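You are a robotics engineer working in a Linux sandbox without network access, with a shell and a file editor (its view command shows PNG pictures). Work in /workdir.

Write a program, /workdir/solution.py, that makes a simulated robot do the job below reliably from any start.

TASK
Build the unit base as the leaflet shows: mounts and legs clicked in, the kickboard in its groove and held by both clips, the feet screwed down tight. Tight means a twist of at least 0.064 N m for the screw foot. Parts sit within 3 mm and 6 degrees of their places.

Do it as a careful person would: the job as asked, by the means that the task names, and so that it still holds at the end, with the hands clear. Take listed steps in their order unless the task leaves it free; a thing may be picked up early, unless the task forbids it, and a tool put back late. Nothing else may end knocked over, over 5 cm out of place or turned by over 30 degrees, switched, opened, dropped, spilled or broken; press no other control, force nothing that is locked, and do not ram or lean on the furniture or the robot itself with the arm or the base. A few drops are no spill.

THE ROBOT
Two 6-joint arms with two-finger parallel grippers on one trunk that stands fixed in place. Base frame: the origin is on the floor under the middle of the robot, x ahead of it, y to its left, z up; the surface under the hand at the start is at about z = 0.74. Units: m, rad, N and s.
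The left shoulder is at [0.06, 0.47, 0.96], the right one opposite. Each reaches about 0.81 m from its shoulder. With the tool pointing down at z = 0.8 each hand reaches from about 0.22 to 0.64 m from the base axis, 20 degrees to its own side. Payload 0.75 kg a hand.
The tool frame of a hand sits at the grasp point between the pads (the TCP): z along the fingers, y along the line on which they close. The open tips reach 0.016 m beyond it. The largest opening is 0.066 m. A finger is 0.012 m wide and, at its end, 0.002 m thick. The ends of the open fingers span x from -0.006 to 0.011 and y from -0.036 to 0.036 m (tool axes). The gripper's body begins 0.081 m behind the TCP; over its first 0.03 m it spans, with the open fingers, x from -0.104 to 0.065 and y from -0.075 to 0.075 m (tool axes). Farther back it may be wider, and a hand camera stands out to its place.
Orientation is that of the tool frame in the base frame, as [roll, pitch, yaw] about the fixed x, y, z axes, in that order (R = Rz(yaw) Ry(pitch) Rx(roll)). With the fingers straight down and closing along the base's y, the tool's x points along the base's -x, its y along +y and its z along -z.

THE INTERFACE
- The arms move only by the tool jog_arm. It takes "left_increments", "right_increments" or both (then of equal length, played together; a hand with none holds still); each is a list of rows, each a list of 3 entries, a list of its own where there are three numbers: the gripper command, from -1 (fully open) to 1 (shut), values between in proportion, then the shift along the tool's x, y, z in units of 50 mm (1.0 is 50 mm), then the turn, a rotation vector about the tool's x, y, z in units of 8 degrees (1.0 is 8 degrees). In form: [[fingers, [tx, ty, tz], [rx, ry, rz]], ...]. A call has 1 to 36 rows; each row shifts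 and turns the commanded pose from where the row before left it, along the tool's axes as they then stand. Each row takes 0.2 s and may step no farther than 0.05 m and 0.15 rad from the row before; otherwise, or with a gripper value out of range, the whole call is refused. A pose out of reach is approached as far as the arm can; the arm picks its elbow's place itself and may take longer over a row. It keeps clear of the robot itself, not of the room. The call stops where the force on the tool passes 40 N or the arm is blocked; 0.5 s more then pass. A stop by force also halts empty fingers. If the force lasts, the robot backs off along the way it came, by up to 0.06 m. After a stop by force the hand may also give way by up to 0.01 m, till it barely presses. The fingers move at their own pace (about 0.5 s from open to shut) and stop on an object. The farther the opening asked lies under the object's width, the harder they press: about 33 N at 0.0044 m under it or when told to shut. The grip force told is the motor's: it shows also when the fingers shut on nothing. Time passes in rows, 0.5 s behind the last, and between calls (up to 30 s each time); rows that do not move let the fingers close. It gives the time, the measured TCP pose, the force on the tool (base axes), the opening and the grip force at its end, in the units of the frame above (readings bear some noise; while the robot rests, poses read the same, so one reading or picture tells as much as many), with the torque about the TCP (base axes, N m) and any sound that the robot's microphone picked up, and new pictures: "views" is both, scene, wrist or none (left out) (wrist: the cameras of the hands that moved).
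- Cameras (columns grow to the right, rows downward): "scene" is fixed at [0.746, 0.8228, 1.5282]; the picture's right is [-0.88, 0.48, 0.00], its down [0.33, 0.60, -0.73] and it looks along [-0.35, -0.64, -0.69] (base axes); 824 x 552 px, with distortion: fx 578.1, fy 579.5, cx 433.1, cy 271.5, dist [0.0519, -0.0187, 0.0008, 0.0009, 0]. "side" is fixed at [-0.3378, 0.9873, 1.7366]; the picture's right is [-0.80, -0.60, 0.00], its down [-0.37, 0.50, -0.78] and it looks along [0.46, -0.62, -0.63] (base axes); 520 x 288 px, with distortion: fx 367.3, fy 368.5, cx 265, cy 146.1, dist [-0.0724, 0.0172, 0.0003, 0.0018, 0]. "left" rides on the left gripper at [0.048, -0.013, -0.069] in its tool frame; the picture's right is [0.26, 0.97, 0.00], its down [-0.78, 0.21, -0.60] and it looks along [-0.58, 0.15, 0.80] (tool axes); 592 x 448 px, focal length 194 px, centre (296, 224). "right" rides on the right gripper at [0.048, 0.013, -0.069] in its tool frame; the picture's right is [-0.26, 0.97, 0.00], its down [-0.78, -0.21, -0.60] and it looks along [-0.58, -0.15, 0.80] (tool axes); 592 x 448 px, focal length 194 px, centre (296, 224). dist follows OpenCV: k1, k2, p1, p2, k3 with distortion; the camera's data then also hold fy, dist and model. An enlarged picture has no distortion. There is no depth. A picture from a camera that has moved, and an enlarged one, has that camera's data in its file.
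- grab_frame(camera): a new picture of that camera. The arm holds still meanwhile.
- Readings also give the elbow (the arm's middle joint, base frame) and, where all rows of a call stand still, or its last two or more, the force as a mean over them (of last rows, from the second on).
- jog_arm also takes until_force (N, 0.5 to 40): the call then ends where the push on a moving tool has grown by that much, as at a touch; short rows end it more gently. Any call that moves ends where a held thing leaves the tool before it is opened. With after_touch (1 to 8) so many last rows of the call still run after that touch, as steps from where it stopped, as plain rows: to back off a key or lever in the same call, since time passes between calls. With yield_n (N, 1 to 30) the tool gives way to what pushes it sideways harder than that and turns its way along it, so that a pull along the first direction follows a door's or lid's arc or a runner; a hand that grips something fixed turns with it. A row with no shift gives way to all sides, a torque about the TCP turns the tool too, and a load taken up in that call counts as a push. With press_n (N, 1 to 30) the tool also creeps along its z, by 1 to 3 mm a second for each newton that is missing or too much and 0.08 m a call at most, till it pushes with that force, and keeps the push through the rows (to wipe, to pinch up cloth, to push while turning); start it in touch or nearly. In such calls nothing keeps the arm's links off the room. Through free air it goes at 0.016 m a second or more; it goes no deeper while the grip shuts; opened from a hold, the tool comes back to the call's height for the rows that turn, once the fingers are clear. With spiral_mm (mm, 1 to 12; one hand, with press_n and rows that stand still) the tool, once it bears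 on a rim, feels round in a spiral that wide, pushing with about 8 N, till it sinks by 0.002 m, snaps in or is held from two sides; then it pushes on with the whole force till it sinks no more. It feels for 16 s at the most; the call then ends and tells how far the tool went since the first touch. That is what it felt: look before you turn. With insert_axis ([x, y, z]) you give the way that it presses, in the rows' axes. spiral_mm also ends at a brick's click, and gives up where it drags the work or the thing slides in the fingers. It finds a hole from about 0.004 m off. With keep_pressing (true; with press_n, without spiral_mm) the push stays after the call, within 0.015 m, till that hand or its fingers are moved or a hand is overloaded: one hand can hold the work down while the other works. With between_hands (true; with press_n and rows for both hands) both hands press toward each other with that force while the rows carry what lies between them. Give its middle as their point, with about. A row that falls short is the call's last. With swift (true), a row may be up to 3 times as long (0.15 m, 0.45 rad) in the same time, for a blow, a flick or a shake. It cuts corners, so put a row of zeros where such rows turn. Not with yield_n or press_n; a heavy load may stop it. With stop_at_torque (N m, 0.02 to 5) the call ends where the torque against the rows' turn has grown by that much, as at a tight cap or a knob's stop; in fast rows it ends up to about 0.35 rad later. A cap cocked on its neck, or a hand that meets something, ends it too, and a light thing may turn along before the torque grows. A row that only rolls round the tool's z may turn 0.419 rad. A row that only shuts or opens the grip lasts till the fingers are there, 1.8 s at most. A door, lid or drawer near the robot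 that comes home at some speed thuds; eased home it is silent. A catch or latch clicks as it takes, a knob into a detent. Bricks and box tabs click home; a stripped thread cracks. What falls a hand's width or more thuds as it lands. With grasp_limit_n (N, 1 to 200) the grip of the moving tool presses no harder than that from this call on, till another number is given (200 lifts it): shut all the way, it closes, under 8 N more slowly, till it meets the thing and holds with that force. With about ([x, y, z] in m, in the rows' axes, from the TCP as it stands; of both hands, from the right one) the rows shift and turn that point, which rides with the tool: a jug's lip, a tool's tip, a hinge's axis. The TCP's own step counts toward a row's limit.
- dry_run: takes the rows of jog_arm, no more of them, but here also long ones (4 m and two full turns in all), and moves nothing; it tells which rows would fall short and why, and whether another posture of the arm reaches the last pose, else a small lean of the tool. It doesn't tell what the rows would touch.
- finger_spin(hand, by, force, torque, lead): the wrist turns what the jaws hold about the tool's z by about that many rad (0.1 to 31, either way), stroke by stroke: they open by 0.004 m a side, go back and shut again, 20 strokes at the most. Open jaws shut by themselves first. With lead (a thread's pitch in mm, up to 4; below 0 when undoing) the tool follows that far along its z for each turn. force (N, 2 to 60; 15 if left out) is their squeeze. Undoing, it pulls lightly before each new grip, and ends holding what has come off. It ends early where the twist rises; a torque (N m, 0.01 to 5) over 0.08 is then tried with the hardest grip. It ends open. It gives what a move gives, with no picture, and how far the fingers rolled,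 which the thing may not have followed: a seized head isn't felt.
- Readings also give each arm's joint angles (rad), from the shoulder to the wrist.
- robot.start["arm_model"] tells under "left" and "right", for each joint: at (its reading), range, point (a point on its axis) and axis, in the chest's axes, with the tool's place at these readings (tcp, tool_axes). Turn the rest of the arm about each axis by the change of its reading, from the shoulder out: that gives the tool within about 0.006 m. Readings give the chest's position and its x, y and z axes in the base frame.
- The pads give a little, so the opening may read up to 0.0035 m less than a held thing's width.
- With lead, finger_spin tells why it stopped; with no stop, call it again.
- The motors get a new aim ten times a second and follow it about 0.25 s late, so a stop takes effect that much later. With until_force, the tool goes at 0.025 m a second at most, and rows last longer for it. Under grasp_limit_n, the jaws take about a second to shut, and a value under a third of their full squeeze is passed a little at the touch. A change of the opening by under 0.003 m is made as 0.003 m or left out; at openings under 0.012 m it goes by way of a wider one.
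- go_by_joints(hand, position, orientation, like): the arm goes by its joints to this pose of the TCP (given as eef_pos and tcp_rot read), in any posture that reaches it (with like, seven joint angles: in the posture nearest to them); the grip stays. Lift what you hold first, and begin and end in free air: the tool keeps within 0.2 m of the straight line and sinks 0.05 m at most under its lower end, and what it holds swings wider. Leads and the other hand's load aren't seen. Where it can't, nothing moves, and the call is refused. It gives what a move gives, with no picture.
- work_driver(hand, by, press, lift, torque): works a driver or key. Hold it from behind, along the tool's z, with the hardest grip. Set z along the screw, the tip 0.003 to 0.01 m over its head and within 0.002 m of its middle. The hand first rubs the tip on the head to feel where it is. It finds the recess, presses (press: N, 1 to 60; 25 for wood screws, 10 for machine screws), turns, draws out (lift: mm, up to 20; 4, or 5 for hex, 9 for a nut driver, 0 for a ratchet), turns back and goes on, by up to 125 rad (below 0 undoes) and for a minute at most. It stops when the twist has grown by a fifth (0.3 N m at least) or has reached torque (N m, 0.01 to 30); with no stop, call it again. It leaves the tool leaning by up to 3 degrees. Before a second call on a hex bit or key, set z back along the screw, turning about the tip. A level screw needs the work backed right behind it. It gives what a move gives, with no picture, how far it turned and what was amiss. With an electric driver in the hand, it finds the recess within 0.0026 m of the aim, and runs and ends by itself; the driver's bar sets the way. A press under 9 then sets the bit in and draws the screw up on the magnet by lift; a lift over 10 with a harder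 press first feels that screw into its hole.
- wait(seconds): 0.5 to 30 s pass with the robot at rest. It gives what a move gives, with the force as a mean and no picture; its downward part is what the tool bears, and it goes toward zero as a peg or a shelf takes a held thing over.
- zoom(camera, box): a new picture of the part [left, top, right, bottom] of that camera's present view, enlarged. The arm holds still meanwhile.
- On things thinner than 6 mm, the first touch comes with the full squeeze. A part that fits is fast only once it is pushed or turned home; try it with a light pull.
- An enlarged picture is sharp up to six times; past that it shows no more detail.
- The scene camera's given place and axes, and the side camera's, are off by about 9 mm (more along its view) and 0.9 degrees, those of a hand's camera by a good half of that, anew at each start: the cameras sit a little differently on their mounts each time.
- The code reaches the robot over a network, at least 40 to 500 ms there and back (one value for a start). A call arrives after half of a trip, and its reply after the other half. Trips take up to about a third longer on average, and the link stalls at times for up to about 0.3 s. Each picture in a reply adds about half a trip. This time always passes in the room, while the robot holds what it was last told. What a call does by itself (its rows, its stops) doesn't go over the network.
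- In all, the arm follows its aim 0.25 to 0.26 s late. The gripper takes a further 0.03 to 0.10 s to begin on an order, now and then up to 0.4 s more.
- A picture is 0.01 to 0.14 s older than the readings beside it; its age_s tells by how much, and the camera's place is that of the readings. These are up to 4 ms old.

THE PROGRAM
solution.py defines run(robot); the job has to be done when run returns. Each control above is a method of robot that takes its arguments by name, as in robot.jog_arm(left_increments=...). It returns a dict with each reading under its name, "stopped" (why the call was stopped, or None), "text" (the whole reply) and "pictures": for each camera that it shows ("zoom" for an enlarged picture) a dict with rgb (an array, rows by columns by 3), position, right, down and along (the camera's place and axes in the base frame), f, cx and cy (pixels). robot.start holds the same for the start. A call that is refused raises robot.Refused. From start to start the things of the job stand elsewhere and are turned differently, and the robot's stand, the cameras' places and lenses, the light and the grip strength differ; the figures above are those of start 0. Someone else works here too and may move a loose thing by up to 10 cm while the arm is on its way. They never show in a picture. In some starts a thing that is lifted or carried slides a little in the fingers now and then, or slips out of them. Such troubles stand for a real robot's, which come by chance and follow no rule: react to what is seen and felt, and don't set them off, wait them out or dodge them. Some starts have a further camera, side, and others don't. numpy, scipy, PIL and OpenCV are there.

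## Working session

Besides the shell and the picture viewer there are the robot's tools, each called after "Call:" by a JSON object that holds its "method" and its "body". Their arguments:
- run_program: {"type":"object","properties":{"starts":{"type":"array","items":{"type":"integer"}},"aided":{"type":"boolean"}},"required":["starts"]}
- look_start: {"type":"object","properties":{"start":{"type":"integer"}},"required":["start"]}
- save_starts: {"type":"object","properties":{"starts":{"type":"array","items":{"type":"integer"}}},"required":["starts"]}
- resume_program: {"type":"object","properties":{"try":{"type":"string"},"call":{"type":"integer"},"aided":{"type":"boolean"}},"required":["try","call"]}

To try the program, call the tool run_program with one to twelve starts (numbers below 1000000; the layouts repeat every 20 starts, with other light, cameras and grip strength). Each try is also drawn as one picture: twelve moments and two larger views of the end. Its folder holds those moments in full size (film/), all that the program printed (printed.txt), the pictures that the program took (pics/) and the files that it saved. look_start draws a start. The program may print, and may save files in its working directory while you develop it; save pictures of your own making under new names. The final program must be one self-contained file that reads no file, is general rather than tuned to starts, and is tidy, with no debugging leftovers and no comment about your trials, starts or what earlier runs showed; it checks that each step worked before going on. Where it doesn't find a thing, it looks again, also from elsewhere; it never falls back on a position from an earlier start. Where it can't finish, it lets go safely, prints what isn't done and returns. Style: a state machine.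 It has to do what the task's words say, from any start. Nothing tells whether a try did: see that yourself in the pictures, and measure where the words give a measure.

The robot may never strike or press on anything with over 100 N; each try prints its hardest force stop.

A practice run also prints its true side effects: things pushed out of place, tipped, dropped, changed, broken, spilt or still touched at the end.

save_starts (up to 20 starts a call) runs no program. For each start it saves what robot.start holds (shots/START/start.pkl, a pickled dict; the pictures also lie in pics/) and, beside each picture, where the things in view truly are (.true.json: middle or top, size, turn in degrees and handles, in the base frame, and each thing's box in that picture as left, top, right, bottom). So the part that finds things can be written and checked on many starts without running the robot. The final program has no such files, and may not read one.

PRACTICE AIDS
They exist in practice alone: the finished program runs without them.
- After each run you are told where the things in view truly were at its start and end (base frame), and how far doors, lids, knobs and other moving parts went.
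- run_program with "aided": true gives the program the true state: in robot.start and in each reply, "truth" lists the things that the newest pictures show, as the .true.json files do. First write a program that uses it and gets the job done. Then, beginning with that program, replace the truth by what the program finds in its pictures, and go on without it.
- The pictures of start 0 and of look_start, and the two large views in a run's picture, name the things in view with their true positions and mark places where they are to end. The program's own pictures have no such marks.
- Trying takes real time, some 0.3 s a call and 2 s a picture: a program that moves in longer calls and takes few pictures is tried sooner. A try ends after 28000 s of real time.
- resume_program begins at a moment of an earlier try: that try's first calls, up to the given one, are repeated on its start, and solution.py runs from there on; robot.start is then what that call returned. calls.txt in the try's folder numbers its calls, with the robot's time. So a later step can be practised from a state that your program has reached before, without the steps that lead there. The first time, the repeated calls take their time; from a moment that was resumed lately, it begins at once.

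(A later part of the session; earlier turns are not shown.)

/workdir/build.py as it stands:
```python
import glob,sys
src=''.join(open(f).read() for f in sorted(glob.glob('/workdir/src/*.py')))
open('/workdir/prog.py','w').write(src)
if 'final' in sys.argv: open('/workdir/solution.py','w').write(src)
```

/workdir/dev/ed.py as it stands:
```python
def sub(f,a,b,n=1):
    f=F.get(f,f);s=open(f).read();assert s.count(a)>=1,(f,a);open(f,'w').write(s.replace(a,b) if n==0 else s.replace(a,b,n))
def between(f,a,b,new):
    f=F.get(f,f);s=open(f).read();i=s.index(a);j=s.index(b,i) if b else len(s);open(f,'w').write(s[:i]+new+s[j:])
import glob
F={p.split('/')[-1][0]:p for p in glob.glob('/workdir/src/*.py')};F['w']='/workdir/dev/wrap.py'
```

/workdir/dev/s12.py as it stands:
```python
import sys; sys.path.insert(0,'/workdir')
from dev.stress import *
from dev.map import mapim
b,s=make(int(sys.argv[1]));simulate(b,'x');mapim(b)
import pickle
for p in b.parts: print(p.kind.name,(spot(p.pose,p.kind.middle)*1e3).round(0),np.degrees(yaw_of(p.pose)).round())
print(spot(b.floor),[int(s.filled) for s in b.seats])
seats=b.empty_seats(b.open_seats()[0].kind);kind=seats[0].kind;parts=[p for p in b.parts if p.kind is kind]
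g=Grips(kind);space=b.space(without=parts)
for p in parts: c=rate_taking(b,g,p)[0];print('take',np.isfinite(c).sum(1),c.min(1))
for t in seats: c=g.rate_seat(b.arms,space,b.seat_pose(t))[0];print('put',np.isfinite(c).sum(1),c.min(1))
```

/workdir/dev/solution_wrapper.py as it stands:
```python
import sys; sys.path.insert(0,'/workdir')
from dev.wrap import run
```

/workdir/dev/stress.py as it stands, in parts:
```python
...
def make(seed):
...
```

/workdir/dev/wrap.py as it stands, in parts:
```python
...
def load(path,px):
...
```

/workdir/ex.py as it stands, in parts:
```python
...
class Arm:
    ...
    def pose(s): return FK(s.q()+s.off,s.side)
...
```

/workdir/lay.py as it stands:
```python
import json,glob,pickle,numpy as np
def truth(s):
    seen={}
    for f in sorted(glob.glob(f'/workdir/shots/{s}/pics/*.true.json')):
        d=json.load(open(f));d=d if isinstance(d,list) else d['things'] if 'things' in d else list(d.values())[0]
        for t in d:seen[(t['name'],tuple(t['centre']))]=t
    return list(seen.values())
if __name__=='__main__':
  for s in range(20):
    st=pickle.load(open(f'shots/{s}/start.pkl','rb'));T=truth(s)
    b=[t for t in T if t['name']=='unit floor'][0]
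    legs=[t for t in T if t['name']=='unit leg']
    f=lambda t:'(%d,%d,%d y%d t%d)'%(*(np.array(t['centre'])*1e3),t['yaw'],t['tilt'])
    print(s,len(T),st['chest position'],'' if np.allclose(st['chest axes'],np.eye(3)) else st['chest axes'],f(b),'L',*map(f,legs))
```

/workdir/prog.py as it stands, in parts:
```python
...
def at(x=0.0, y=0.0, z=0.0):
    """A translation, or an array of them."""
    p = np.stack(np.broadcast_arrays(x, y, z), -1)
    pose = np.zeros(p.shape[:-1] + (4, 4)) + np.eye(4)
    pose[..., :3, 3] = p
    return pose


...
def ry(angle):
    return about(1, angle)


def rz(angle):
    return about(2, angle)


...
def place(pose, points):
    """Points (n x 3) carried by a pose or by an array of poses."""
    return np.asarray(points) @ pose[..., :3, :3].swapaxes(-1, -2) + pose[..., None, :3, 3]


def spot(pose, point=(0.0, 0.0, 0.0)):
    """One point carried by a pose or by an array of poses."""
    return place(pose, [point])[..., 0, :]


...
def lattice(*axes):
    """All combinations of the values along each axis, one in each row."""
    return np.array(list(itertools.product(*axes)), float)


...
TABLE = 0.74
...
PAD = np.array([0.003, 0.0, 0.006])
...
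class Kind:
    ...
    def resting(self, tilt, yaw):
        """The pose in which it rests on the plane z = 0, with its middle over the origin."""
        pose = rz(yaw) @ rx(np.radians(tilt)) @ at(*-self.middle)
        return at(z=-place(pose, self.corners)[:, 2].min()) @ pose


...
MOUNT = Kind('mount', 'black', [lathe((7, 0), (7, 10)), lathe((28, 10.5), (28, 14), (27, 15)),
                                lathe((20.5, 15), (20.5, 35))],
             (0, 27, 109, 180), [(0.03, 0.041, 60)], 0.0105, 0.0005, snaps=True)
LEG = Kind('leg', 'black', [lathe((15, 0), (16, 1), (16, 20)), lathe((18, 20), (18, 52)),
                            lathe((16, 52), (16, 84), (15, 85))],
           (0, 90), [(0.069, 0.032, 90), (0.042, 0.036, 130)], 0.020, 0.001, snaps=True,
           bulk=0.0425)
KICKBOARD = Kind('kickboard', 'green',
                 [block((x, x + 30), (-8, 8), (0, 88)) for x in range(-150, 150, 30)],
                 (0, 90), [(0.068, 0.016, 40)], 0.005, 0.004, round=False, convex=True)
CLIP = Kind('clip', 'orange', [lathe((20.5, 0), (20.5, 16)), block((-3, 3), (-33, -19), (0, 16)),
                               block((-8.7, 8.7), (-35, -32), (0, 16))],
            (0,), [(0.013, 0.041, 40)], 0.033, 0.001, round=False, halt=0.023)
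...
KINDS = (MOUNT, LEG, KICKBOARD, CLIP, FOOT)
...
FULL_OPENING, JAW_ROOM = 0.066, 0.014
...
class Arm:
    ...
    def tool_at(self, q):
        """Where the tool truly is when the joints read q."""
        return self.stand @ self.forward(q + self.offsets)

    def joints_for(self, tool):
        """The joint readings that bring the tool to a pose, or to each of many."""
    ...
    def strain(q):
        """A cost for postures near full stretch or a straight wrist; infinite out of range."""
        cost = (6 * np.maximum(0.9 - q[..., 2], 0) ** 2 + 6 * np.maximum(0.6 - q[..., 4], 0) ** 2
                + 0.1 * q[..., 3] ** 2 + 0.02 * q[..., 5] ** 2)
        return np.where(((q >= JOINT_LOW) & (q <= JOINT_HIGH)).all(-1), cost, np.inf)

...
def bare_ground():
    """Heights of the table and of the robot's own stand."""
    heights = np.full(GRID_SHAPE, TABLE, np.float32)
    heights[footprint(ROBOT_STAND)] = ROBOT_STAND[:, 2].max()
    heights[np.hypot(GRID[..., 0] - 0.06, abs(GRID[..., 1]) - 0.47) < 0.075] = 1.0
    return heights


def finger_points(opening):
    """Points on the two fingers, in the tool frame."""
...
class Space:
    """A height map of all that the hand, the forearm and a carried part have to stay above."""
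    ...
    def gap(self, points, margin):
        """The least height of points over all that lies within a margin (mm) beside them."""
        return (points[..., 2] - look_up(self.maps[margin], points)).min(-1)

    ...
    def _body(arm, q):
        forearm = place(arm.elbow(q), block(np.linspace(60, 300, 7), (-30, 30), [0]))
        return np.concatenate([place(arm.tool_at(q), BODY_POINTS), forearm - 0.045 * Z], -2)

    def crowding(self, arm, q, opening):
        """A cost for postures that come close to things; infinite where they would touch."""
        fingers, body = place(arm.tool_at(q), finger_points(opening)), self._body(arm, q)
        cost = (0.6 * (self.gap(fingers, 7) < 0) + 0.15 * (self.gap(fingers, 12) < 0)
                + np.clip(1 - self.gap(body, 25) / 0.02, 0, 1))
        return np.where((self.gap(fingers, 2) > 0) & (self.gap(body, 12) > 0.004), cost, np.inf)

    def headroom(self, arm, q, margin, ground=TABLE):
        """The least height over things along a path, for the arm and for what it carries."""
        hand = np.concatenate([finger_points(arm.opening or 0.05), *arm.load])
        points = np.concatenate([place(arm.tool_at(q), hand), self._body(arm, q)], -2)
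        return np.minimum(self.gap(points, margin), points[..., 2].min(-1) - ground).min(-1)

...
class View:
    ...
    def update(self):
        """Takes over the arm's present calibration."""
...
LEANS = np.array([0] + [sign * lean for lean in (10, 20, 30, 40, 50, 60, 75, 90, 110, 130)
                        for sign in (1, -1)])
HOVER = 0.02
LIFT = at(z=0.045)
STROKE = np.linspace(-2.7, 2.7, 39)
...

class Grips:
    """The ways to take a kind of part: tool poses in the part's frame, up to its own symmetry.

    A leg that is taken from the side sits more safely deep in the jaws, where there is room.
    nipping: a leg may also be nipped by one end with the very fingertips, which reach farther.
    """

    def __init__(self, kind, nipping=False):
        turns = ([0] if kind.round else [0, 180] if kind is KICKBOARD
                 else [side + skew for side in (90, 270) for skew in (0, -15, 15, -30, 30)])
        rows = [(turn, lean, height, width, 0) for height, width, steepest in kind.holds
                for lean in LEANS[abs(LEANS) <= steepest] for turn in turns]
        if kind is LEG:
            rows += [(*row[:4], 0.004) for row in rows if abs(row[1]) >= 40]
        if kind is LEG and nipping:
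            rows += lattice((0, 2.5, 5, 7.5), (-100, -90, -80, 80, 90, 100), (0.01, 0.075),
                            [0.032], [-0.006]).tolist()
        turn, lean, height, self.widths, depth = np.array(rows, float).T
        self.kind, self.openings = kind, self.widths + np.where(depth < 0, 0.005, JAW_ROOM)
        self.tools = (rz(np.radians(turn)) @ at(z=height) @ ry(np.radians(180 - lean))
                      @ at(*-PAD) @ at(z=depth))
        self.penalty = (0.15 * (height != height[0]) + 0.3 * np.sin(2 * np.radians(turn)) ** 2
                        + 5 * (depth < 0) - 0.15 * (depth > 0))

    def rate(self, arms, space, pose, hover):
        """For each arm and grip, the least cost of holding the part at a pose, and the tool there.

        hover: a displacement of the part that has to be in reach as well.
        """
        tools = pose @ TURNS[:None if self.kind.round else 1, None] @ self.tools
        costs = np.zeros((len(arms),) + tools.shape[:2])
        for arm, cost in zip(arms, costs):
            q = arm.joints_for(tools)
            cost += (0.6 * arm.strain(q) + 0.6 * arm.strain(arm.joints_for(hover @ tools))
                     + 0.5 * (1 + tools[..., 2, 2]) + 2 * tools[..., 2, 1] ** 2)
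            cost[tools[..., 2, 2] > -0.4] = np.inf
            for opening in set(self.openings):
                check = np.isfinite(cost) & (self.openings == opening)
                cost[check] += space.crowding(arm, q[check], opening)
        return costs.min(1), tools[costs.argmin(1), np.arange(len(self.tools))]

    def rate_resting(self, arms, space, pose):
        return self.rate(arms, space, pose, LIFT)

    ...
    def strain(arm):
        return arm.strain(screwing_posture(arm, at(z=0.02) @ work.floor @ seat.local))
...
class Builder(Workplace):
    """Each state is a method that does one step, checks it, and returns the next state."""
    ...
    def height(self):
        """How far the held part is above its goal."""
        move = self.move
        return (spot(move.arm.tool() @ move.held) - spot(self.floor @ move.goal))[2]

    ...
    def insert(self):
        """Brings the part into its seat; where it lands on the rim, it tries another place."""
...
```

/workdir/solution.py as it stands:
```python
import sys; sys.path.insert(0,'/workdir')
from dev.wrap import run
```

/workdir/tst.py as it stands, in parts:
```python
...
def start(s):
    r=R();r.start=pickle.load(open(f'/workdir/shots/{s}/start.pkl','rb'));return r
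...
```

View /workdir/v/a.png

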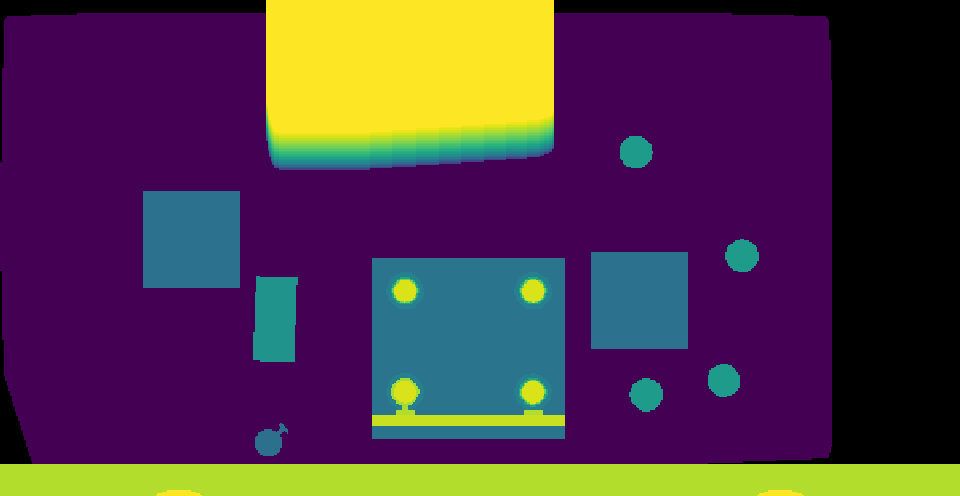

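```bash
cd /workdir; export OMP_NUM_THREADS=1; cp -r src old/src_039; cd dev; python3 - <<'EOF'
from ed import *
between('g','class Grips:','    def rate(self, arms', '''class Grips:
    """The ways to take a kind of part: tool poses in the part's frame, up to its own symmetry.

    A leg that is taken from the side sits more safely deep in the jaws, where there is room.
    nipping: awkward ways count too, such as a leg by one end with the very fingertips.
    """

    def __init__(self, kind, nipping=False):
        skews = (0, -15, 15, -30, 30)
        turns = ([0] if kind.round else [0, 180] if kind is KICKBOARD
                 else [side + skew for side in (90, 270) for skew in skews + (-45, 45) * nipping])
        rows = [(turn, lean, height, width, 0, 0) for height, width, steepest in kind.holds
                for lean in LEANS[abs(LEANS) <= steepest] for turn in turns]
        if kind is LEG:
            rows += [(*row[:4], 0.004, -0.15) for row in rows if abs(row[1]) >= 40]
        if nipping:
            holds = LEG_NIPS if kind is LEG else kind.holds
            rows += [(turn, lean, height, width, 0, 3) for height, width, steepest in holds
                     for lean in range(-steepest, steepest + 1, 5) for turn in turns]
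        if nipping and kind is LEG:
            rows += lattice((0, 2.5, 5, 7.5), (-100, -90, -80, 80, 90, 100), (0.01, 0.075),
                            [0.032], [-0.006], [5]).tolist()
        turn, lean, height, self.widths, depth, penalty = np.array(rows, float).T
        self.kind, self.openings = kind, self.widths + np.where(depth < 0, 0.005, JAW_ROOM)
        self.tools = (rz(np.radians(turn)) @ at(z=height) @ ry(np.radians(180 - lean))
                      @ at(*-PAD) @ at(z=depth))
        self.penalty = (penalty + 0.15 * (height != height[0])
                        + 0.3 * np.sin(2 * np.radians(turn)) ** 2)

''')
sub('g','HOVER = 0.02\n','LEG_NIPS = [(0.01, 0.032, 140), (0.03, 0.036, 140), (0.042, 0.036, 140), (0.063, 0.032, 140),\n            (0.075, 0.032, 140)]\nHOVER = 0.02\n')
EOF
cd ..; python3 build.py; (time python3 dev/plan.py 039_start210:643) 2>&1 | tail -5 & (time python3 dev/s12.py 12) 2>&1 | cut -c1-400 | head -3; wait
```

```text
x 27s Ml0/0 SHIFT(-25,20) Ml0/0 Ml0/0 Ml10/10 Lr0/0 Lr41/50>0 Ll0/0 Lr0/0>90t Lr30/60>0 Ll0/0 Lr10/0>90t Lr30/60>0 Ll10/10 SHIFT(-7,-52) SHIFT(-5,-55) Kl0/0 Cl0/0 ROOM Cl20/20>0t Cl10/10 Fr0/0r447 Fr0/0r544 Fr20/20r419 Fr0/0>0 Fl0/0r522
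[0.35 0.02 0.76] [1, 1, 1, 1, 1, 1, 1, 1, 1, 1, 1, 1, 1, 1, 1]
Traceback (most recent call last):
039_start210:643 36s ROOM Lr30/30>90t Ll30/60>0 Ll10/10 SHIFT(-22,-42) SHIFT(-20,-40) Kl20/20 Cl0/0 Cl20/20 Fr0/0r485 Fr10/10r561 Fr30/30r380 Fr10/10>0 Fl0/0r500

real	0m35.936s
user	0m35.353s
sys	0m0.362s
```

```bash
cd /workdir; free -m; cat /sys/fs/cgroup/memory.max 2>/dev/null; cat dev/cfg.json; export OMP_NUM_THREADS=1; (timeout 500 python3 dev/stress.py "range(28,42)" > v/s0.txt 2>&1 &) ; timeout 500 python3 dev/stress.py "range(42,56)" > v/s1.txt 2>&1; sleep 5; cat v/s0.txt v/s1.txt | awk '{print $1,$2, ($0 ~ /STUCK/ ? $0 : ($0 ~ /ROOM/ ? "room" : "ok"))}' | cut -c1-330
```

```text
               total        used        free      shared  buff/cache   available
Mem:            3984         405        2990          13         872        3579
Swap:              0           0           0
{"until": "b.troubles>9 or px.n>2800", "inject": {"214": "if name=='slot_in' and not mem: mem[1]=1;m.failures=4;state=b.choose", "218": "if name=='insert' and m.part.kind is FOOT and not mem: mem[1]=1;m.failures=2;state=b.choose"}}28(109) 49s room
29(110) 58s room
30(111) 20s ok
31(112) 29s ok
32(113) 18s ok
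33(114) 27s ok
34(118) 29s room
35(119) 26s ok
36(0) 29s ok
37(101) 25s ok
38(102) 22s room
39(106) 29s ok
40(109) 25s ok
41(110) 24s ok
42(111) 59s room
43(112) 29s ok
44(113) 26s ok
45(114) 29s ok
46(118) 31s ok
47(119) 22s ok
48(0) 24s 48(0) 24s Ml0/0 SHIFT(-25,20) Ml0/0 Ml0/0 Ml10/10 Lr0/0 Lr30/60>0 Ll0/0 Lr18/15>90t Lr30/60>0 Ll0/0 Lr0/0>90t Lr30/60>0 Ll10/10 SHIFT(-7,-52) SHIFT(-5,-55) Kl0/0 Cl0/0 ROOM ROOMn STUCK there is no way to take a clip to its seat
49(101) 19s ok
50(102) 28s room
51(106) 23s ok
52(109) 39s room
53(110) 49s room
54(111) 36s room
55(112) 55s room
```

```bash
cd /workdir; export OMP_NUM_THREADS=1; python3 dev/s12.py 48 2>&1 | cut -c1-300 | tail -9
```

```text
x 24s Ml0/0 SHIFT(-25,20) Ml0/0 Ml0/0 Ml10/10 Lr0/0 Lr30/60>0 Ll0/0 Lr18/15>90t Lr30/60>0 Ll0/0 Lr0/0>90t Lr30/60>0 Ll10/10 SHIFT(-7,-52) SHIFT(-5,-55) Kl0/0 Cl0/0 ROOM ROOMn STUCK there is no way to take a clip to its seat
foot [ 619. -205.  758.] -110.0
foot [ 470. -428.  758.] 171.0
foot [ 261. -352.  758.] -119.0
foot [ 235. -224.  758.] -127.0
clip [227. 387. 748.] 24.0
[0.35 0.02 0.76] [1, 1, 1, 1, 1, 1, 1, 1, 1, 1, 0, 0, 0, 0, 0]
take [0 0] [inf inf]
put [12 59] [0.44 0.16]
```

View /workdir/v/a.png

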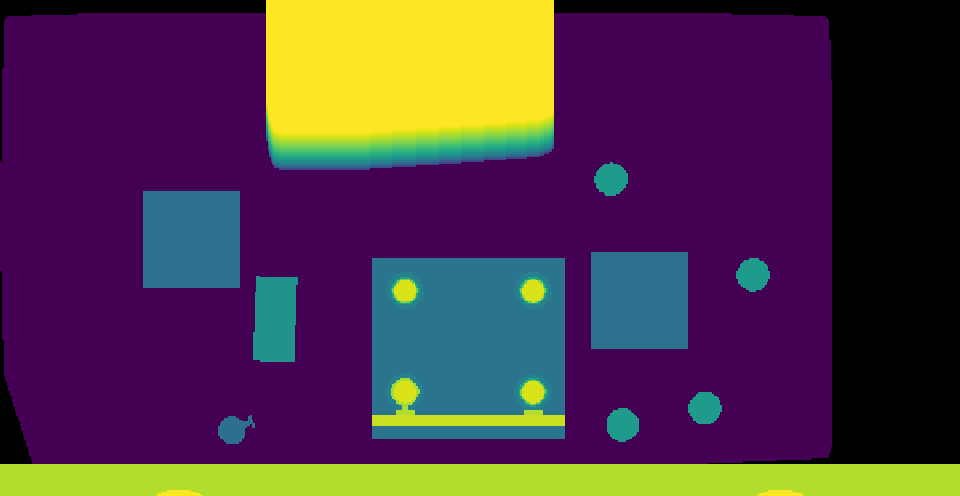

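```bash
cd /workdir; export OMP_NUM_THREADS=1; python3 - <<'EOF'
from lay import *
import collections
R=collections.defaultdict(list)
for s in range(20):
    for t in truth(s):
        c=np.array(t['centre']);r=min(np.hypot(c[0]-.06,c[1]-.47),np.hypot(c[0]-.06,c[1]+.47));R[t['name']].append((r,c[0],c[1],s))
for n,v in R.items():
    v=np.array(v);print(n,len(v),'r',np.sort(v[:,0])[[0,1,2,-2,-1]].round(3),'x',np.sort(v[:,1])[[0,1,-1]].round(3),'y',v[:,2].min().round(3),v[:,2].max().round(3))
EOF
cat > dev/s12b.py <<'EOF'
import sys; sys.path.insert(0,'/workdir')
from dev.stress import *
b,s=make(int(sys.argv[1]))
part=min([p for p in b.parts if p.kind is CLIP],key=lambda p:spot(p.pose)[0])
b.parts=[part]
space=b.space(without=[part]);arm=b.arms[0]
g=Grips(CLIP,True);tools=part.pose@g.tools
q=arm.joints_for(tools);s=arm.strain(q);s2=arm.strain(arm.joints_for(LIFT@tools))
np.set_printoptions(precision=2,suppress=True,linewidth=160)
R=[]
for j in range(len(tools)):
    fingers,body=place(arm.tool_at(q[j]),finger_points(g.openings[j])),space._body(arm,q[j])
    R.append([np.degrees(np.arccos(-tools[j,2,2])).round(),*q[j],np.isfinite(s[j]),np.isfinite(s2[j]),*np.round([space.gap(fingers,2)*1e3,space.gap(body,12)*1e3,space.gap(body,7)*1e3],1)])
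R=np.array(R);print(np.unique(R[(R[:,9]>-5)&(R[:,10]>-25)],axis=0)[:40])
EOF
python3 dev/s12b.py 48
```

```text
unit floor 20 r [0.471 0.493 0.504 0.605 0.614] x [0.361 0.379 0.51 ] y -0.053 0.122
kickboard 20 r [0.353 0.371 0.383 0.503 0.505] x [0.383 0.385 0.526] y 0.158 0.327
kickboard clip 40 r [0.177 0.189 0.195 0.361 0.37 ] x [0.237 0.237 0.419] y 0.273 0.608
leg mount 80 r [0.329 0.336 0.336 0.683 0.687] x [0.365 0.382 0.743] y 0.159 0.602
unit leg 80 r [0.279 0.301 0.311 0.708 0.736] x [0.212 0.23  0.75 ] y -0.322 -0.037
screw foot 80 r [0.213 0.215 0.222 0.682 0.683] x [0.238 0.263 0.697] y -0.563 -0.077
[[  0.    -0.46   0.16   2.7    0.     0.28  -0.1    1.     1.     3.5  -20.   -20.  ]
 [  5.    -0.45   0.19   2.64  -0.02   0.4   -0.07   1.     1.     3.1  -15.7  -15.7 ]
 [ 10.    -0.49   0.23   2.58   0.05   0.51   0.09   1.     1.     2.8  -11.9  -11.9 ]
 [ 10.    -0.49   0.22   2.6    0.05   0.5   -3.05   0.     0.     2.8    7.6    7.6 ]
 [ 10.    -0.45   0.22   2.6   -0.03   0.5    3.08   0.     0.     2.8   11.3   11.3 ]
 [ 10.    -0.45   0.23   2.58  -0.03   0.51  -0.06   1.     1.     2.8  -11.9  -11.9 ]
 [ 15.    -0.5    0.28   2.51   0.05   0.61   0.07   1.     1.     2.5   -8.7   -8.7 ]
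 [ 15.    -0.5    0.26   2.54   0.06   0.61  -3.07   0.     0.     2.5    7.9   13.3 ]
 [ 15.    -0.44   0.26   2.53  -0.04   0.61   3.09   0.     0.     2.5   13.3   18.8 ]
 [ 15.    -0.44   0.28   2.51  -0.04   0.61  -0.05   1.     1.     2.5   -8.7   -4.3 ]
 [ 20.    -0.51   0.32   2.45   0.06   0.71   0.06   1.     1.     2.4   -6.    -0.1 ]
 [ 20.    -0.51   0.31   2.47   0.06   0.71  -3.08   0.     0.     2.4   14.7   14.7 ]
 [ 20.    -0.44   0.31   2.47  -0.04   0.71   3.1    0.     0.     2.4   21.9   21.9 ]
 [ 20.    -0.43   0.32   2.45  -0.04   0.71  -0.04   1.     1.     2.4   -0.1   -0.1 ]
 [ 25.    -0.6    0.37   2.41   0.17   0.79   0.14   1.     1.     2.3    3.4    3.4 ]
 [ 25.    -0.59   0.35   2.43   0.17   0.79  -3.     0.     0.     2.3    6.4    6.4 ]
 [ 25.    -0.51   0.38   2.39   0.06   0.81   0.05   1.     1.     2.3    3.4    3.4 ]
 [ 25.    -0.51   0.36   2.41   0.06   0.81  -3.09   0.     0.     2.3   15.3   15.3 ]
 [ 25.    -0.43   0.36   2.41  -0.04   0.81   3.11   0.     0.     2.3   24.2   24.2 ]
 [ 25.    -0.43   0.38   2.39  -0.04   0.81  -0.04   1.     1.     2.3    3.4    3.4 ]
 [ 30.    -0.61   0.42   2.35   0.17   0.89   0.12   1.     1.     2.3    2.7    2.7 ]
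 [ 30.    -0.61   0.4    2.37   0.18   0.88  -3.01   0.     0.     2.3    4.6   15.2 ]
 [ 30.    -0.52   0.43   2.33   0.06   0.91   0.05   1.     1.     2.3    2.7    2.7 ]
 [ 30.    -0.52   0.41   2.35   0.07   0.9   -3.09   0.     0.     2.3   25.7   25.7 ]
 [ 30.    -0.43   0.41   2.35  -0.04   0.9    3.11   0.     0.     2.3   32.2   32.2 ]
 [ 30.    -0.43   0.43   2.33  -0.04   0.91  -0.03   1.     1.     2.3    2.7    2.7 ]
 [ 35.    -0.63   0.48   2.29   0.18   0.98   0.11   1.     1.     2.4   -9.2   -9.2 ]
 [ 35.    -0.62   0.46   2.31   0.18   0.98  -3.03   0.     0.     2.4   14.3   14.3 ]
 [ 35.    -0.53   0.49   2.27   0.07   1.     0.04   1.     1.     2.4   -9.2   -9.2 ]
 [ 35.    -0.52   0.47   2.29   0.07   1.    -3.1    0.     0.     2.4   16.6   24.2 ]
 [ 35.    -0.42   0.47   2.29  -0.04   1.     3.11   0.     0.     2.4   24.2   24.2 ]
 [ 35.    -0.42   0.49   2.27  -0.04   1.    -0.03   1.     1.     2.4   -9.2   -9.2 ]
 [ 40.    -0.75   0.52   2.27   0.3    1.03   0.16   1.     1.     2.5  -21.3  -21.3 ]
 [ 40.    -0.74   0.5    2.29   0.3    1.03  -2.98   0.     0.     2.5  -14.5   -0.9 ]
 [ 40.    -0.64   0.53   2.23   0.18   1.07   0.1    1.     1.     2.5  -21.3  -21.3 ]
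 [ 40.    -0.63   0.52   2.25   0.18   1.07  -3.04   0.     0.     2.5    7.7    7.7 ]
 [ 40.    -0.53   0.54   2.21   0.07   1.09   0.04   1.     1.     2.5  -21.3  -21.3 ]
 [ 40.    -0.53   0.52   2.23   0.07   1.09  -3.1    0.     0.     2.5    7.7    7.7 ]
 [ 40.    -0.42   0.52   2.23  -0.04   1.09   3.12   0.     0.     2.5    7.7   16.1 ]
 [ 40.    -0.42   0.54   2.21  -0.04   1.09  -0.03   1.     1.     2.5  -21.3  -21.3 ]]
```

```bash
cd /workdir/dev; export OMP_NUM_THREADS=1; python3 - <<'EOF'
from ed import *
between('d','    def crowding(self','    def headroom(', '''    def crowding(self, arm, q, opening, nipping):
        """A cost for postures that come close to things; infinite where they would touch."""
        fingers, body = place(arm.tool_at(q), finger_points(opening)), self._body(arm, q)
        cost = (0.6 * (self.gap(fingers, 7) < 0) + 0.15 * (self.gap(fingers, 12) < 0)
                + np.clip(1 - self.gap(body, 25) / 0.02, 0, 1))
        cost[self.gap(body, 12) <= 0.004] += 3 if nipping else np.inf
        return np.where((self.gap(fingers, 2) > 0) & (self.gap(body, 7) > 0.001), cost, np.inf)

''')
sub('g','space.crowding(arm, q[check], opening)','space.crowding(arm, q[check], opening, self.nipping)')
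sub('g','''        self.kind, self.openings = kind, self.widths + np.where(depth < 0, 0.005, JAW_ROOM)
''','''        self.kind, self.nipping = kind, nipping
        self.openings = self.widths + np.where(depth < 0, 0.005, JAW_ROOM)
''')
sub('g','nipping: awkward ways count too, such as a leg by one end with the very fingertips.','nipping: awkward and tight ways count too, such as a leg by one end with the very fingertips.')
EOF
cd ..; grep -n "crowding" src/*.py dev/wrap.py; python3 build.py; awk 'length>100' prog.py; cat > dev/stress2.py <<'EOF'
import sys; sys.path.insert(0,'/workdir')
from dev.st import *
import os
# where on the table can an isolated part be taken? print a map of the worst yaw
d=pickle.load(open('dev/w0.pkl','rb'));b=Builder(start(0));b.__dict__.update(d);b.parts=[]
b.ground=bare_ground();b.floor=at(0.45,0,0.758)
K={k.name:k for k in KINDS};kind=K[sys.argv[1]];tilt=float(sys.argv[2]);sg=1 if kind in(MOUNT,CLIP) else -1
space=Space(bare_ground(),[])
G=[Grips(kind,False),Grips(kind,True)]
xs=np.arange(0.2,0.3,0.02) if len(sys.argv)<4 else np.arange(*eval(sys.argv[3]))
for x in xs:
    row=''
    for y in np.arange(0.2,0.66,0.03):
        yaws=np.arange(0,6.28,0.39) if (tilt or not kind.round) else [0]
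        bad=0;nip=0
        for yaw in yaws:
            pose=at(x,sg*y,TABLE)@kind.resting(tilt,yaw)
            if np.isfinite(G[0].rate_resting(b.arms,space,pose)[0]).any(): continue
            if np.isfinite(G[1].rate_resting(b.arms,space,pose)[0]).any(): nip+=1
            else: bad+=1
        row+='%2d/%-2d '%(nip,bad) if nip+bad else '  .   '
    print('%.2f'%x,row,flush=True)
EOF
(python3 dev/s12.py 48 2>&1 | cut -c1-300 | head -1; python3 dev/stress2.py foot 0) & python3 dev/stress2.py clip 0 > v/s0.txt; wait; cat v/s0.txt
```

```text
src/d_space.py:80:    def crowding(self, arm, q, opening, nipping):
src/g_plan.py:81:                cost[check] += space.crowding(arm, q[check], opening, self.nipping)
x 29s Ml0/0 SHIFT(-25,20) Ml0/0 Ml0/0 Ml10/10 Lr0/0 Lr30/60>0 Ll0/0 Lr18/15>90t Lr30/60>0 Ll0/0 Lr0/0>90t Lr30/60>0 Ll10/10 SHIFT(-7,-52) SHIFT(-5,-55) Kl0/0 Cl0/0 ROOM Cl30/30>0t Cl30/30 Fr0/0r447 Fr0/0r544 Fr20/20r419 Fr40/40r522
0.20   .     .     .     .     .     .     .     .     .     .     .     .     .     .     .     .   
0.22   .     .     .     .     .     .     .     .     .     .     .     .     .     .     .     .   
0.24   .     .     .     .     .     .     .     .     .     .     .     .     .     .     .     .   
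0.26   .     .     .     .     .     .     .     .     .     .     .     .     .     .     .     .   
0.28   .     .     .     .     .     .     .     .     .     .     .     .     .     .     .     .   
0.20  4/3   4/3   4/3   4/3   4/3   4/3   4/3   4/3   4/3   4/3   4/3   4/3   4/3   4/3   4/3   4/3  
0.22  3/0   3/0   3/0   3/0   3/0   3/0   3/0   3/0   3/0   3/0   3/0   3/0   3/0   3/0   3/0   3/0  
0.24   .     .     .     .     .     .     .     .     .     .     .     .     .     .     .     .   
0.26   .     .     .     .     .     .     .     .     .     .     .     .     .     .     .     .   
0.28   .     .     .     .     .     .     .     .     .     .     .     .     .     .     .     .   
```

```bash
cd /workdir; echo '{"until": "b.troubles>12 or px.n>3200", "inject": {}}' > dev/cfg.json; cp dev/solution_wrapper.py solution.py; python3 build.py; pgrep -af python | head
```

```text
(no output)
```

Call:
{"method": "run_program", "body": {"starts": [230,231,220,223,225,228]}}

```text
start 230: the program ran to its end; ended at 3291 s after 1886 calls; force stops 0; side effects: none; picture: runs/040_start230/film.png
truly, at the start (base frame, m): unit floor middle [0.5, 0.101, 0.749], turned 81.0 degrees; kickboard middle [0.517, 0.324, 0.789], turned 178.0 degrees; kickboard clip middle [0.395, 0.563, 0.748], turned 21.0 degrees; kickboard clip middle [0.345, 0.417, 0.748], turned 13.0 degrees; leg mount middle [0.499, 0.498, 0.764], turned -79.0 degrees; unit leg middle [0.349, -0.128, 0.758], turned -28.0 degrees; screw foot middle [0.345, -0.331, 0.758], turned -150.0 degrees; leg mount middle [0.515, 0.414, 0.764], turned -79.0 degrees; unit leg middle [0.468, -0.113, 0.782], turned -92.0 degrees; screw foot middle [0.663, -0.329, 0.758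], turned 133.0 degrees; leg mount middle [0.712, 0.52, 0.757], turned 123.0 degrees; unit leg middle [0.558, -0.128, 0.758], turned -8.0 degrees; screw foot middle [0.579, -0.377, 0.758], turned 15.0 degrees; leg mount middle [0.6, 0.43, 0.764], turned -79.0 degrees; unit leg middle [0.705, -0.186, 0.758], turned -164.0 degrees; screw foot middle [0.387, -0.247, 0.758], turned 142.0 degrees
truly, at the end (base frame, m): unit floor middle [0.363, 0.153, 0.749], turned 84.0 degrees; kickboard middle [0.47, 0.141, 0.797], turned 84.0 degrees; kickboard clip middle [0.448, 0.245, 0.822], turned 84.0 degrees; kickboard clip middle [0.428, 0.046, 0.822], turned 84.0 degrees; leg mount middle [0.263, 0.062, 0.765], turned -146.0 degrees; unit leg middle [0.44, 0.246, 0.805], turned -58.0 degrees; screw foot middle [0.44, 0.246, 0.845], turned 180.0 degrees; leg mount middle [0.283, 0.261, 0.765], turned -102.0 degrees; unit leg middle [0.263, 0.062, 0.805], turned -69.0 degrees; screw foot middle [0.421, 0.047, 0.845], turned 178.0 degrees; leg mount middle [0.421, 0.047, 0.765], turned 63.0 degrees; unit leg middle [0.283, 0.261, 0.805], turned -46.0 degrees; screw foot middle [0.263, 0.062, 0.845], turned 69.0 degrees; leg mount middle [0.44, 0.246, 0.765], turned -89.0 degrees; unit leg middle [0.421, 0.047, 0.805], turned -130.0 degrees; screw foot middle [0.283, 0.261, 0.845], turned 163.0 degrees
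done 15/15 troubles 4 calls 1886 t 3291 real 2487 cpu 166

start 231: the program ran to its end; ended at 3001 s after 1735 calls; force stops 0; side effects: none; picture: runs/040_start231/film.png
truly, at the start (base frame, m): unit floor middle [0.458, 0.11, 0.749], turned -87.0 degrees; kickboard middle [0.504, 0.325, 0.789], turned -179.0 degrees; kickboard clip middle [0.419, 0.496, 0.748], turned 66.0 degrees; kickboard clip middle [0.322, 0.428, 0.748], turned -154.0 degrees; leg mount middle [0.568, 0.501, 0.764], turned -93.0 degrees; unit leg middle [0.382, -0.143, 0.758], turned 5.0 degrees; screw foot middle [0.401, -0.347, 0.758], turned 51.0 degrees; leg mount middle [0.563, 0.415, 0.764], turned -93.0 degrees; unit leg middle [0.48, -0.108, 0.758], turned 75.0 degrees; screw foot middle [0.64, -0.11, 0.758], turned -73.0 degrees; leg mount middle [0.743, 0.544, 0.757], turned 81.0 degrees; unit leg middle [0.551, -0.104, 0.758], turned -118.0 degrees; screw foot middle [0.505, -0.385, 0.758], turned 1.0 degrees; leg mount middle [0.649, 0.411, 0.764], turned -93.0 degrees; unit leg middle [0.75, -0.213, 0.758], turned -83.0 degrees; screw foot middle [0.675, -0.247, 0.758], turned -92.0 degrees
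truly, at the end (base frame, m): unit floor middle [0.333, 0.084, 0.749], turned -90.0 degrees; kickboard middle [0.226, 0.083, 0.797], turned -89.0 degrees; kickboard clip middle [0.26, -0.016, 0.822], turned -90.0 degrees; kickboard clip middle [0.257, 0.183, 0.822], turned -91.0 degrees; leg mount middle [0.423, 0.185, 0.765], turned -127.0 degrees; unit leg middle [0.266, -0.016, 0.805], turned 114.0 degrees; screw foot middle [0.266, -0.016, 0.845], turned 76.0 degrees; leg mount middle [0.265, 0.184, 0.765], turned -139.0 degrees; unit leg middle [0.265, 0.184, 0.805], turned -52.0 degrees; screw foot middle [0.265, 0.184, 0.845], turned -46.0 degrees; leg mount middle [0.424, -0.015, 0.765], turned -57.0 degrees; unit leg middle [0.423, 0.185, 0.805], turned -47.0 degrees; screw foot middle [0.423, 0.185, 0.845], turned 89.0 degrees; leg mount middle [0.266, -0.016, 0.765], turned -161.0 degrees; unit leg middle [0.424, -0.015, 0.805], turned -12.0 degrees; screw foot middle [0.424, -0.015, 0.845], turned 27.0 degrees
done 15/15 troubles 1 calls 1735 t 3000 real 2449 cpu 208

start 220: the program ran to its end; ended at 2975 s after 1567 calls; force stops 0; side effects: none; picture: runs/040_start220/film.png
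truly, at the start (base frame, m): unit floor middle [0.391, 0.105, 0.749], turned -90.0 degrees; kickboard middle [0.398, 0.316, 0.789], turned 178.0 degrees; kickboard clip middle [0.386, 0.453, 0.748], turned -15.0 degrees; kickboard clip middle [0.259, 0.396, 0.748], turned 172.0 degrees; leg mount middle [0.365, 0.593, 0.757], turned 29.0 degrees; unit leg middle [0.261, -0.11, 0.758], turned -125.0 degrees; screw foot middle [0.609, -0.205, 0.758], turned 141.0 degrees; leg mount middle [0.478, 0.414, 0.764], turned -92.0 degrees; unit leg middle [0.366, -0.128, 0.782], turned -105.0 degrees; screw foot middle [0.519, -0.376, 0.758], turned 63.0 degrees; leg mount middle [0.567, 0.496, 0.764], turned -92.0 degrees; unit leg middle [0.467, -0.109, 0.758], turned -126.0 degrees; screw foot middle [0.301, -0.334, 0.758], turned -62.0 degrees; leg mount middle [0.564, 0.41, 0.764], turned -92.0 degrees; unit leg middle [0.586, -0.113, 0.758], turned 15.0 degrees; screw foot middle [0.294, -0.255, 0.758], turned -175.0 degrees
truly, at the end (base frame, m): unit floor middle [0.349, 0.022, 0.749], turned -87.0 degrees; kickboard middle [0.241, 0.016, 0.797], turned -87.0 degrees; kickboard clip middle [0.268, 0.117, 0.822], turned -86.0 degrees; kickboard clip middle [0.279, -0.081, 0.822], turned -86.0 degrees; leg mount middle [0.444, -0.072, 0.765], turned -95.0 degrees; unit leg middle [0.444, -0.072, 0.805], turned -166.0 degrees; screw foot middle [0.275, 0.118, 0.845], turned -177.0 degrees; leg mount middle [0.433, 0.128, 0.765], turned -103.0 degrees; unit leg middle [0.286, -0.081, 0.805], turned -81.0 degrees; screw foot middle [0.286, -0.081, 0.845], turned 97.0 degrees; leg mount middle [0.275, 0.118, 0.765], turned -139.0 degrees; unit leg middle [0.433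, 0.128, 0.805], turned -47.0 degrees; screw foot middle [0.433, 0.128, 0.845], turned -129.0 degrees; leg mount middle [0.286, -0.081, 0.765], turned -162.0 degrees; unit leg middle [0.275, 0.118, 0.805], turned -173.0 degrees; screw foot middle [0.444, -0.072, 0.845], turned -164.0 degrees
done 15/15 troubles 0 calls 1567 t 2975 real 2356 cpu 153

start 223: the program ran to its end; ended at 2855 s after 1575 calls; force stops 0; side effects: none; picture: runs/040_start223/film.png
truly, at the start (base frame, m): unit floor middle [0.379, 0.066, 0.749], turned -87.0 degrees; kickboard middle [0.412, 0.281, 0.789], turned 179.0 degrees; kickboard clip middle [0.237, 0.476, 0.748], turned 113.0 degrees; kickboard clip middle [0.265, 0.35, 0.748], turned -164.0 degrees; leg mount middle [0.396, 0.468, 0.764], turned -87.0 degrees; unit leg middle [0.267, -0.157, 0.758], turned 106.0 degrees; screw foot middle [0.578, -0.446, 0.758], turned 36.0 degrees; leg mount middle [0.401, 0.382, 0.764], turned -87.0 degrees; unit leg middle [0.35, -0.149, 0.758], turned 58.0 degrees; screw foot middle [0.626, -0.309, 0.758], turned -169.0 degrees; leg mount middle [0.631, 0.399, 0.757], turned 158.0 degrees; unit leg middle [0.42, -0.16, 0.758], turned -33.0 degrees; screw foot middle [0.278, -0.27, 0.758], turned -171.0 degrees; leg mount middle [0.487, 0.388, 0.764], turned -87.0 degrees; unit leg middle [0.583, -0.123, 0.758], turned -45.0 degrees; screw foot middle [0.671, -0.166, 0.758], turned 105.0 degrees
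truly, at the end (base frame, m): unit floor middle [0.345, 0.01, 0.749], turned -86.0 degrees; kickboard middle [0.237, 0.004, 0.797], turned -86.0 degrees; kickboard clip middle [0.276, -0.095, 0.822], turned -88.0 degrees; kickboard clip middle [0.263, 0.105, 0.822], turned -88.0 degrees; leg mount middle [0.27, 0.105, 0.765], turned -141.0 degrees; unit leg middle [0.428, 0.116, 0.805], turned -132.0 degrees; screw foot middle [0.284, -0.094, 0.845], turned 84.0 degrees; leg mount middle [0.284, -0.094, 0.765], turned -141.0 degrees; unit leg middle [0.27, 0.105, 0.805], turned -102.0 degrees; screw foot middle [0.27, 0.105, 0.845], turned -126.0 degrees; leg mount middle [0.441, -0.084, 0.765], turned 154.0 degrees; unit leg middle [0.284, -0.094, 0.805], turned -33.0 degrees; screw foot middle [0.441, -0.084, 0.845], turned -168.0 degrees; leg mount middle [0.428, 0.116, 0.765], turned -113.0 degrees; unit leg middle [0.441, -0.084, 0.805], turned -15.0 degrees; screw foot middle [0.428, 0.116, 0.845], turned 120.0 degrees
done 15/15 troubles 0 calls 1575 t 2855 real 2265 cpu 142

start 225: the program ran to its end; ended at 3077 s after 1703 calls; force stops 0; side effects: none; picture: runs/040_start225/film.png
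truly, at the start (base frame, m): unit floor middle [0.458, 0.101, 0.749], turned -90.0 degrees; kickboard middle [0.496, 0.313, 0.789], turned -177.0 degrees; kickboard clip middle [0.394, 0.608, 0.748], turned 109.0 degrees; kickboard clip middle [0.336, 0.401, 0.748], turned 127.0 degrees; leg mount middle [0.457, 0.503, 0.764], turned -90.0 degrees; unit leg middle [0.277, -0.193, 0.758], turned 108.0 degrees; screw foot middle [0.296, -0.322, 0.758], turned 174.0 degrees; leg mount middle [0.457, 0.417, 0.764], turned -90.0 degrees; unit leg middle [0.354, -0.159, 0.758], turned -103.0 degrees; screw foot middle [0.568, -0.385, 0.758], turned 96.0 degrees; leg mount middle [0.65, 0.535, 0.757], turned 131.0 degrees; unit leg middle [0.466, -0.139, 0.758], turned -3.0 degrees; screw foot middle [0.6, -0.194, 0.758], turned -73.0 degrees; leg mount middle [0.543, 0.417, 0.764], turned -90.0 degrees; unit leg middle [0.607, -0.099, 0.758], turned 60.0 degrees; screw foot middle [0.451, -0.424, 0.758], turned 130.0 degrees
truly, at the end (base frame, m): unit floor middle [0.348, -0.014, 0.749], turned -82.0 degrees; kickboard middle [0.241, -0.029, 0.797], turned -82.0 degrees; kickboard clip middle [0.26, 0.074, 0.822], turned -82.0 degrees; kickboard clip middle [0.287, -0.124, 0.822], turned -81.0 degrees; leg mount middle [0.267, 0.076, 0.765], turned -124.0 degrees; unit leg middle [0.423, 0.097, 0.805], turned -164.0 degrees; screw foot middle [0.423, 0.097, 0.845], turned -43.0 degrees; leg mount middle [0.451, -0.101, 0.765], turned -71.0 degrees; unit leg middle [0.267, 0.076, 0.805], turned 160.0 degrees; screw foot middle [0.451, -0.101, 0.845], turned 126.0 degrees; leg mount middle [0.294, -0.123, 0.765], turned 60.0 degrees; unit leg middle [0.451,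 -0.101, 0.805], turned -81.0 degrees; screw foot middle [0.267, 0.076, 0.845], turned -31.0 degrees; leg mount middle [0.423, 0.097, 0.765], turned -121.0 degrees; unit leg middle [0.294, -0.123, 0.805], turned 19.0 degrees; screw foot middle [0.294, -0.123, 0.845], turned -175.0 degrees
done 15/15 troubles 1 calls 1703 t 3077 real 2442 cpu 141

start 228: the program ran to its end; ended at 2840 s after 1614 calls; force stops 0; side effects: none; picture: runs/040_start228/film.png
truly, at the start (base frame, m): unit floor middle [0.361, 0.108, 0.749], turned -92.0 degrees; kickboard middle [0.383, 0.327, 0.789], turned -179.0 degrees; kickboard clip middle [0.243, 0.519, 0.748], turned 71.0 degrees; kickboard clip middle [0.237, 0.389, 0.748], turned 112.0 degrees; leg mount middle [0.407, 0.503, 0.764], turned -90.0 degrees; unit leg middle [0.289, -0.085, 0.758], turned 176.0 degrees; screw foot middle [0.449, -0.402, 0.758], turned 124.0 degrees; leg mount middle [0.407, 0.417, 0.764], turned -90.0 degrees; unit leg middle [0.284, -0.162, 0.758], turned -6.0 degrees; screw foot middle [0.263, -0.241, 0.758], turned -105.0 degrees; leg mount middle [0.658, 0.573, 0.757], turned 167.0 degrees; unit leg middle [0.388, -0.122, 0.758], turned -68.0 degrees; screw foot middle [0.607, -0.213, 0.758], turned -179.0 degrees; leg mount middle [0.604, 0.444, 0.757], turned -129.0 degrees; unit leg middle [0.598, -0.125, 0.758], turned 179.0 degrees; screw foot middle [0.272, -0.336, 0.758], turned -134.0 degrees
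truly, at the end (base frame, m): unit floor middle [0.342, 0.014, 0.749], turned -90.0 degrees; kickboard middle [0.234, 0.014, 0.797], turned -90.0 degrees; kickboard clip middle [0.267, -0.086, 0.822], turned -89.0 degrees; kickboard clip middle [0.266, 0.114, 0.822], turned -89.0 degrees; leg mount middle [0.275, -0.086, 0.765], turned -152.0 degrees; unit leg middle [0.275, -0.086, 0.805], turned 2.0 degrees; screw foot middle [0.275, -0.086, 0.845], turned 157.0 degrees; leg mount middle [0.431, 0.115, 0.765], turned -111.0 degrees; unit leg middle [0.273, 0.114, 0.805], turned -71.0 degrees; screw foot middle [0.431, 0.115, 0.845], turned -91.0 degrees; leg mount middle [0.433, -0.085, 0.765], turned 119.0 degrees; unit leg middle [0.431, 0.115, 0.805], turned -100.0 degrees; screw foot middle [0.273, 0.114, 0.845], turned -139.0 degrees; leg mount middle [0.273, 0.114, 0.765], turned 60.0 degrees; unit leg middle [0.433, -0.085, 0.805], turned -177.0 degrees; screw foot middle [0.433, -0.085, 0.845], turned -131.0 degrees
done 15/15 troubles 0 calls 1614 t 2840 real 2348 cpu 163
```

```bash
cd /workdir; cat dev/sum.sh; bash dev/sum.sh 040 | cut -c1-260; for s in 230 231 225; do cat runs/040_start$s/printed.txt | head -12 | cut -c1-200; done
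```

```text
#!/bin/bash
# summary of a batch: troubles, landings per run
for d in /workdir/runs/$1*; do echo "== $(basename $d) $(tail -1 $d/log.txt | cut -c1-90)"; awk '/^\[/{n=substr($1,2)+0} /^!!|Traceback|Error|REFUSED|missing \[./{print "  ",n,$0}' $d/log.txt | sed 's/  */ /g' | cut -c1-140; done
== 040_start220 done 15/15 troubles 0 calls 1567 t 2975 real 2356 cpu 153
 101 missing []
== 040_start223 done 15/15 troubles 0 calls 1575 t 2855 real 2265 cpu 142
 98 missing []
== 040_start225 done 15/15 troubles 1 calls 1703 t 3077 real 2442 cpu 141
 98 missing []
 850 !! slot_in: the kickboard does not go into the groove
== 040_start228 done 15/15 troubles 0 calls 1614 t 2840 real 2348 cpu 163
 101 missing []
== 040_start230 done 15/15 troubles 4 calls 1886 t 3291 real 2487 cpu 166
 99 missing []
 359 !! examine: the mount is not where it was
 377 missing []
 927 !! check: the floor board is not where it was
 1736 !! check: the floor board is not where it was
 1810 !! check: the floor board is not where it was
== 040_start231 done 15/15 troubles 1 calls 1735 t 3000 real 2449 cpu 208
 98 missing []
 1050 !! regrip: the clip is not under the hand
done 15/15 troubles 4 calls 1886 t 3291 real 2487 cpu 166
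done 15/15 troubles 1 calls 1735 t 3000 real 2449 cpu 208
done 15/15 troubles 1 calls 1703 t 3077 real 2442 cpu 141
```

```bash
cd /workdir; python3 build.py final; wc -l solution.py; cp -r src old/src_040; cat dev/lg.sh; bash dev/lg.sh 040_start230 905 945 | cut -c1-220 | head -60; bash dev/lg.sh 040_start230 1715 1750 | cut -c1-220 | head -50
```

```text
2340 solution.py
#!/bin/bash
# compact log: lg.sh RUN [from-call] [to-call]
f=$(ls -d /workdir/runs/$1*|head -1)/log.txt
awk -v a=${2:-0} -v b=${3:-99999} '/^\[/{n=substr($1,2)+0} n>=a&&n<=b' $f | grep -v "^   part\|set_jaws\|\] choose\|push \[0. 0. 0.\]" | sed 's/trim \[.*\] calls/calls/; s/  */ /g; s/\[ /[/g' | cut -c1-150
[909 t1611 r1219 c121] regrip 
 fit f0914_97_regrip_kickboard 123 0.89 d [-1.4 0.3 -0.1] [-0.4 -0.3 0. ]
 settle [-0.04 0.81 -0.06] calls 3
 reach [0.41 -0.82 0.98] calls 1
[920 t1627 r1229 c121] true_up 
[923 t1630 r1232 c121] release 
[927 t1635 r1236 c121] check 
 fit f0936_98_check_floor 23 1.00 d [-0.2 0. -0. ] [-0. 0. -0.]
 fit f0936_99_check_kickboard 226 0.89 d [0.7 -0.3 -0.5] [-1.2 -0. 0. ]
 fit f0947_00_check_floor 138 0.66 d [0.2 0.1 0.2] [-0.1 0.1 0. ]
 fit f0947_01_check_floor 138 0.66 d [0.2 0.1 0.2] [-0.1 0.1 0. ]
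 fit f0947_02_check_kickboard 288 0.96 d [0.7 -0.5 -0.2] [-0.2 -0. -0.1]
 fit f0960_03_check_floor 147 0.57 d [0. -0. 0.1] [0. 0. 0.]
 fit f0960_04_check_floor 148 0.57 d [0. -0. 0.1] [0. 0. 0.]
 fit f0960_05_check_kickboard 414 0.96 d [0.6 -0. -0.1] [0.2 0. -0. ]
!! check: the floor board is not where it was
[1736 t3005 r2317 c156] check 
 fit f1745_05_check_floor 133 0.54 d [-0.2 0. -0. ] [0. -0. -0.]
 fit f1745_06_check_floor 133 0.54 d [-0.2 0. -0. ] [0. -0. -0.]
 fit f1745_07_check_kickboard 294 0.95 d [0.2 -0.2 -0.4] [0.2 0. -0. ]
 fit f1755_08_check_floor 177 0.57 d [-0.2 0.2 -0. ] [-0. 0. -0.1]
 fit f1755_09_check_floor 177 0.57 d [-0.3 0.3 -0. ] [-0. 0. -0.1]
 fit f1755_10_check_kickboard 316 0.99 d [0.6 -0.2 -0.6] [0.4 -0. -0.1]
 fit f1767_11_check_floor 201 0.71 d [0.1 -0.9 -0.1] [0.1 0.1 -0.1]
 fit f1767_12_check_floor 201 0.71 d [0.1 -1.2 -0. ] [0.1 0.1 -0.1]
 fit f1767_13_check_kickboard 377 0.91 d [0.5 -0.5 -0.7] [0.2 0. -0. ]
!! check: the floor board is not where it was
```

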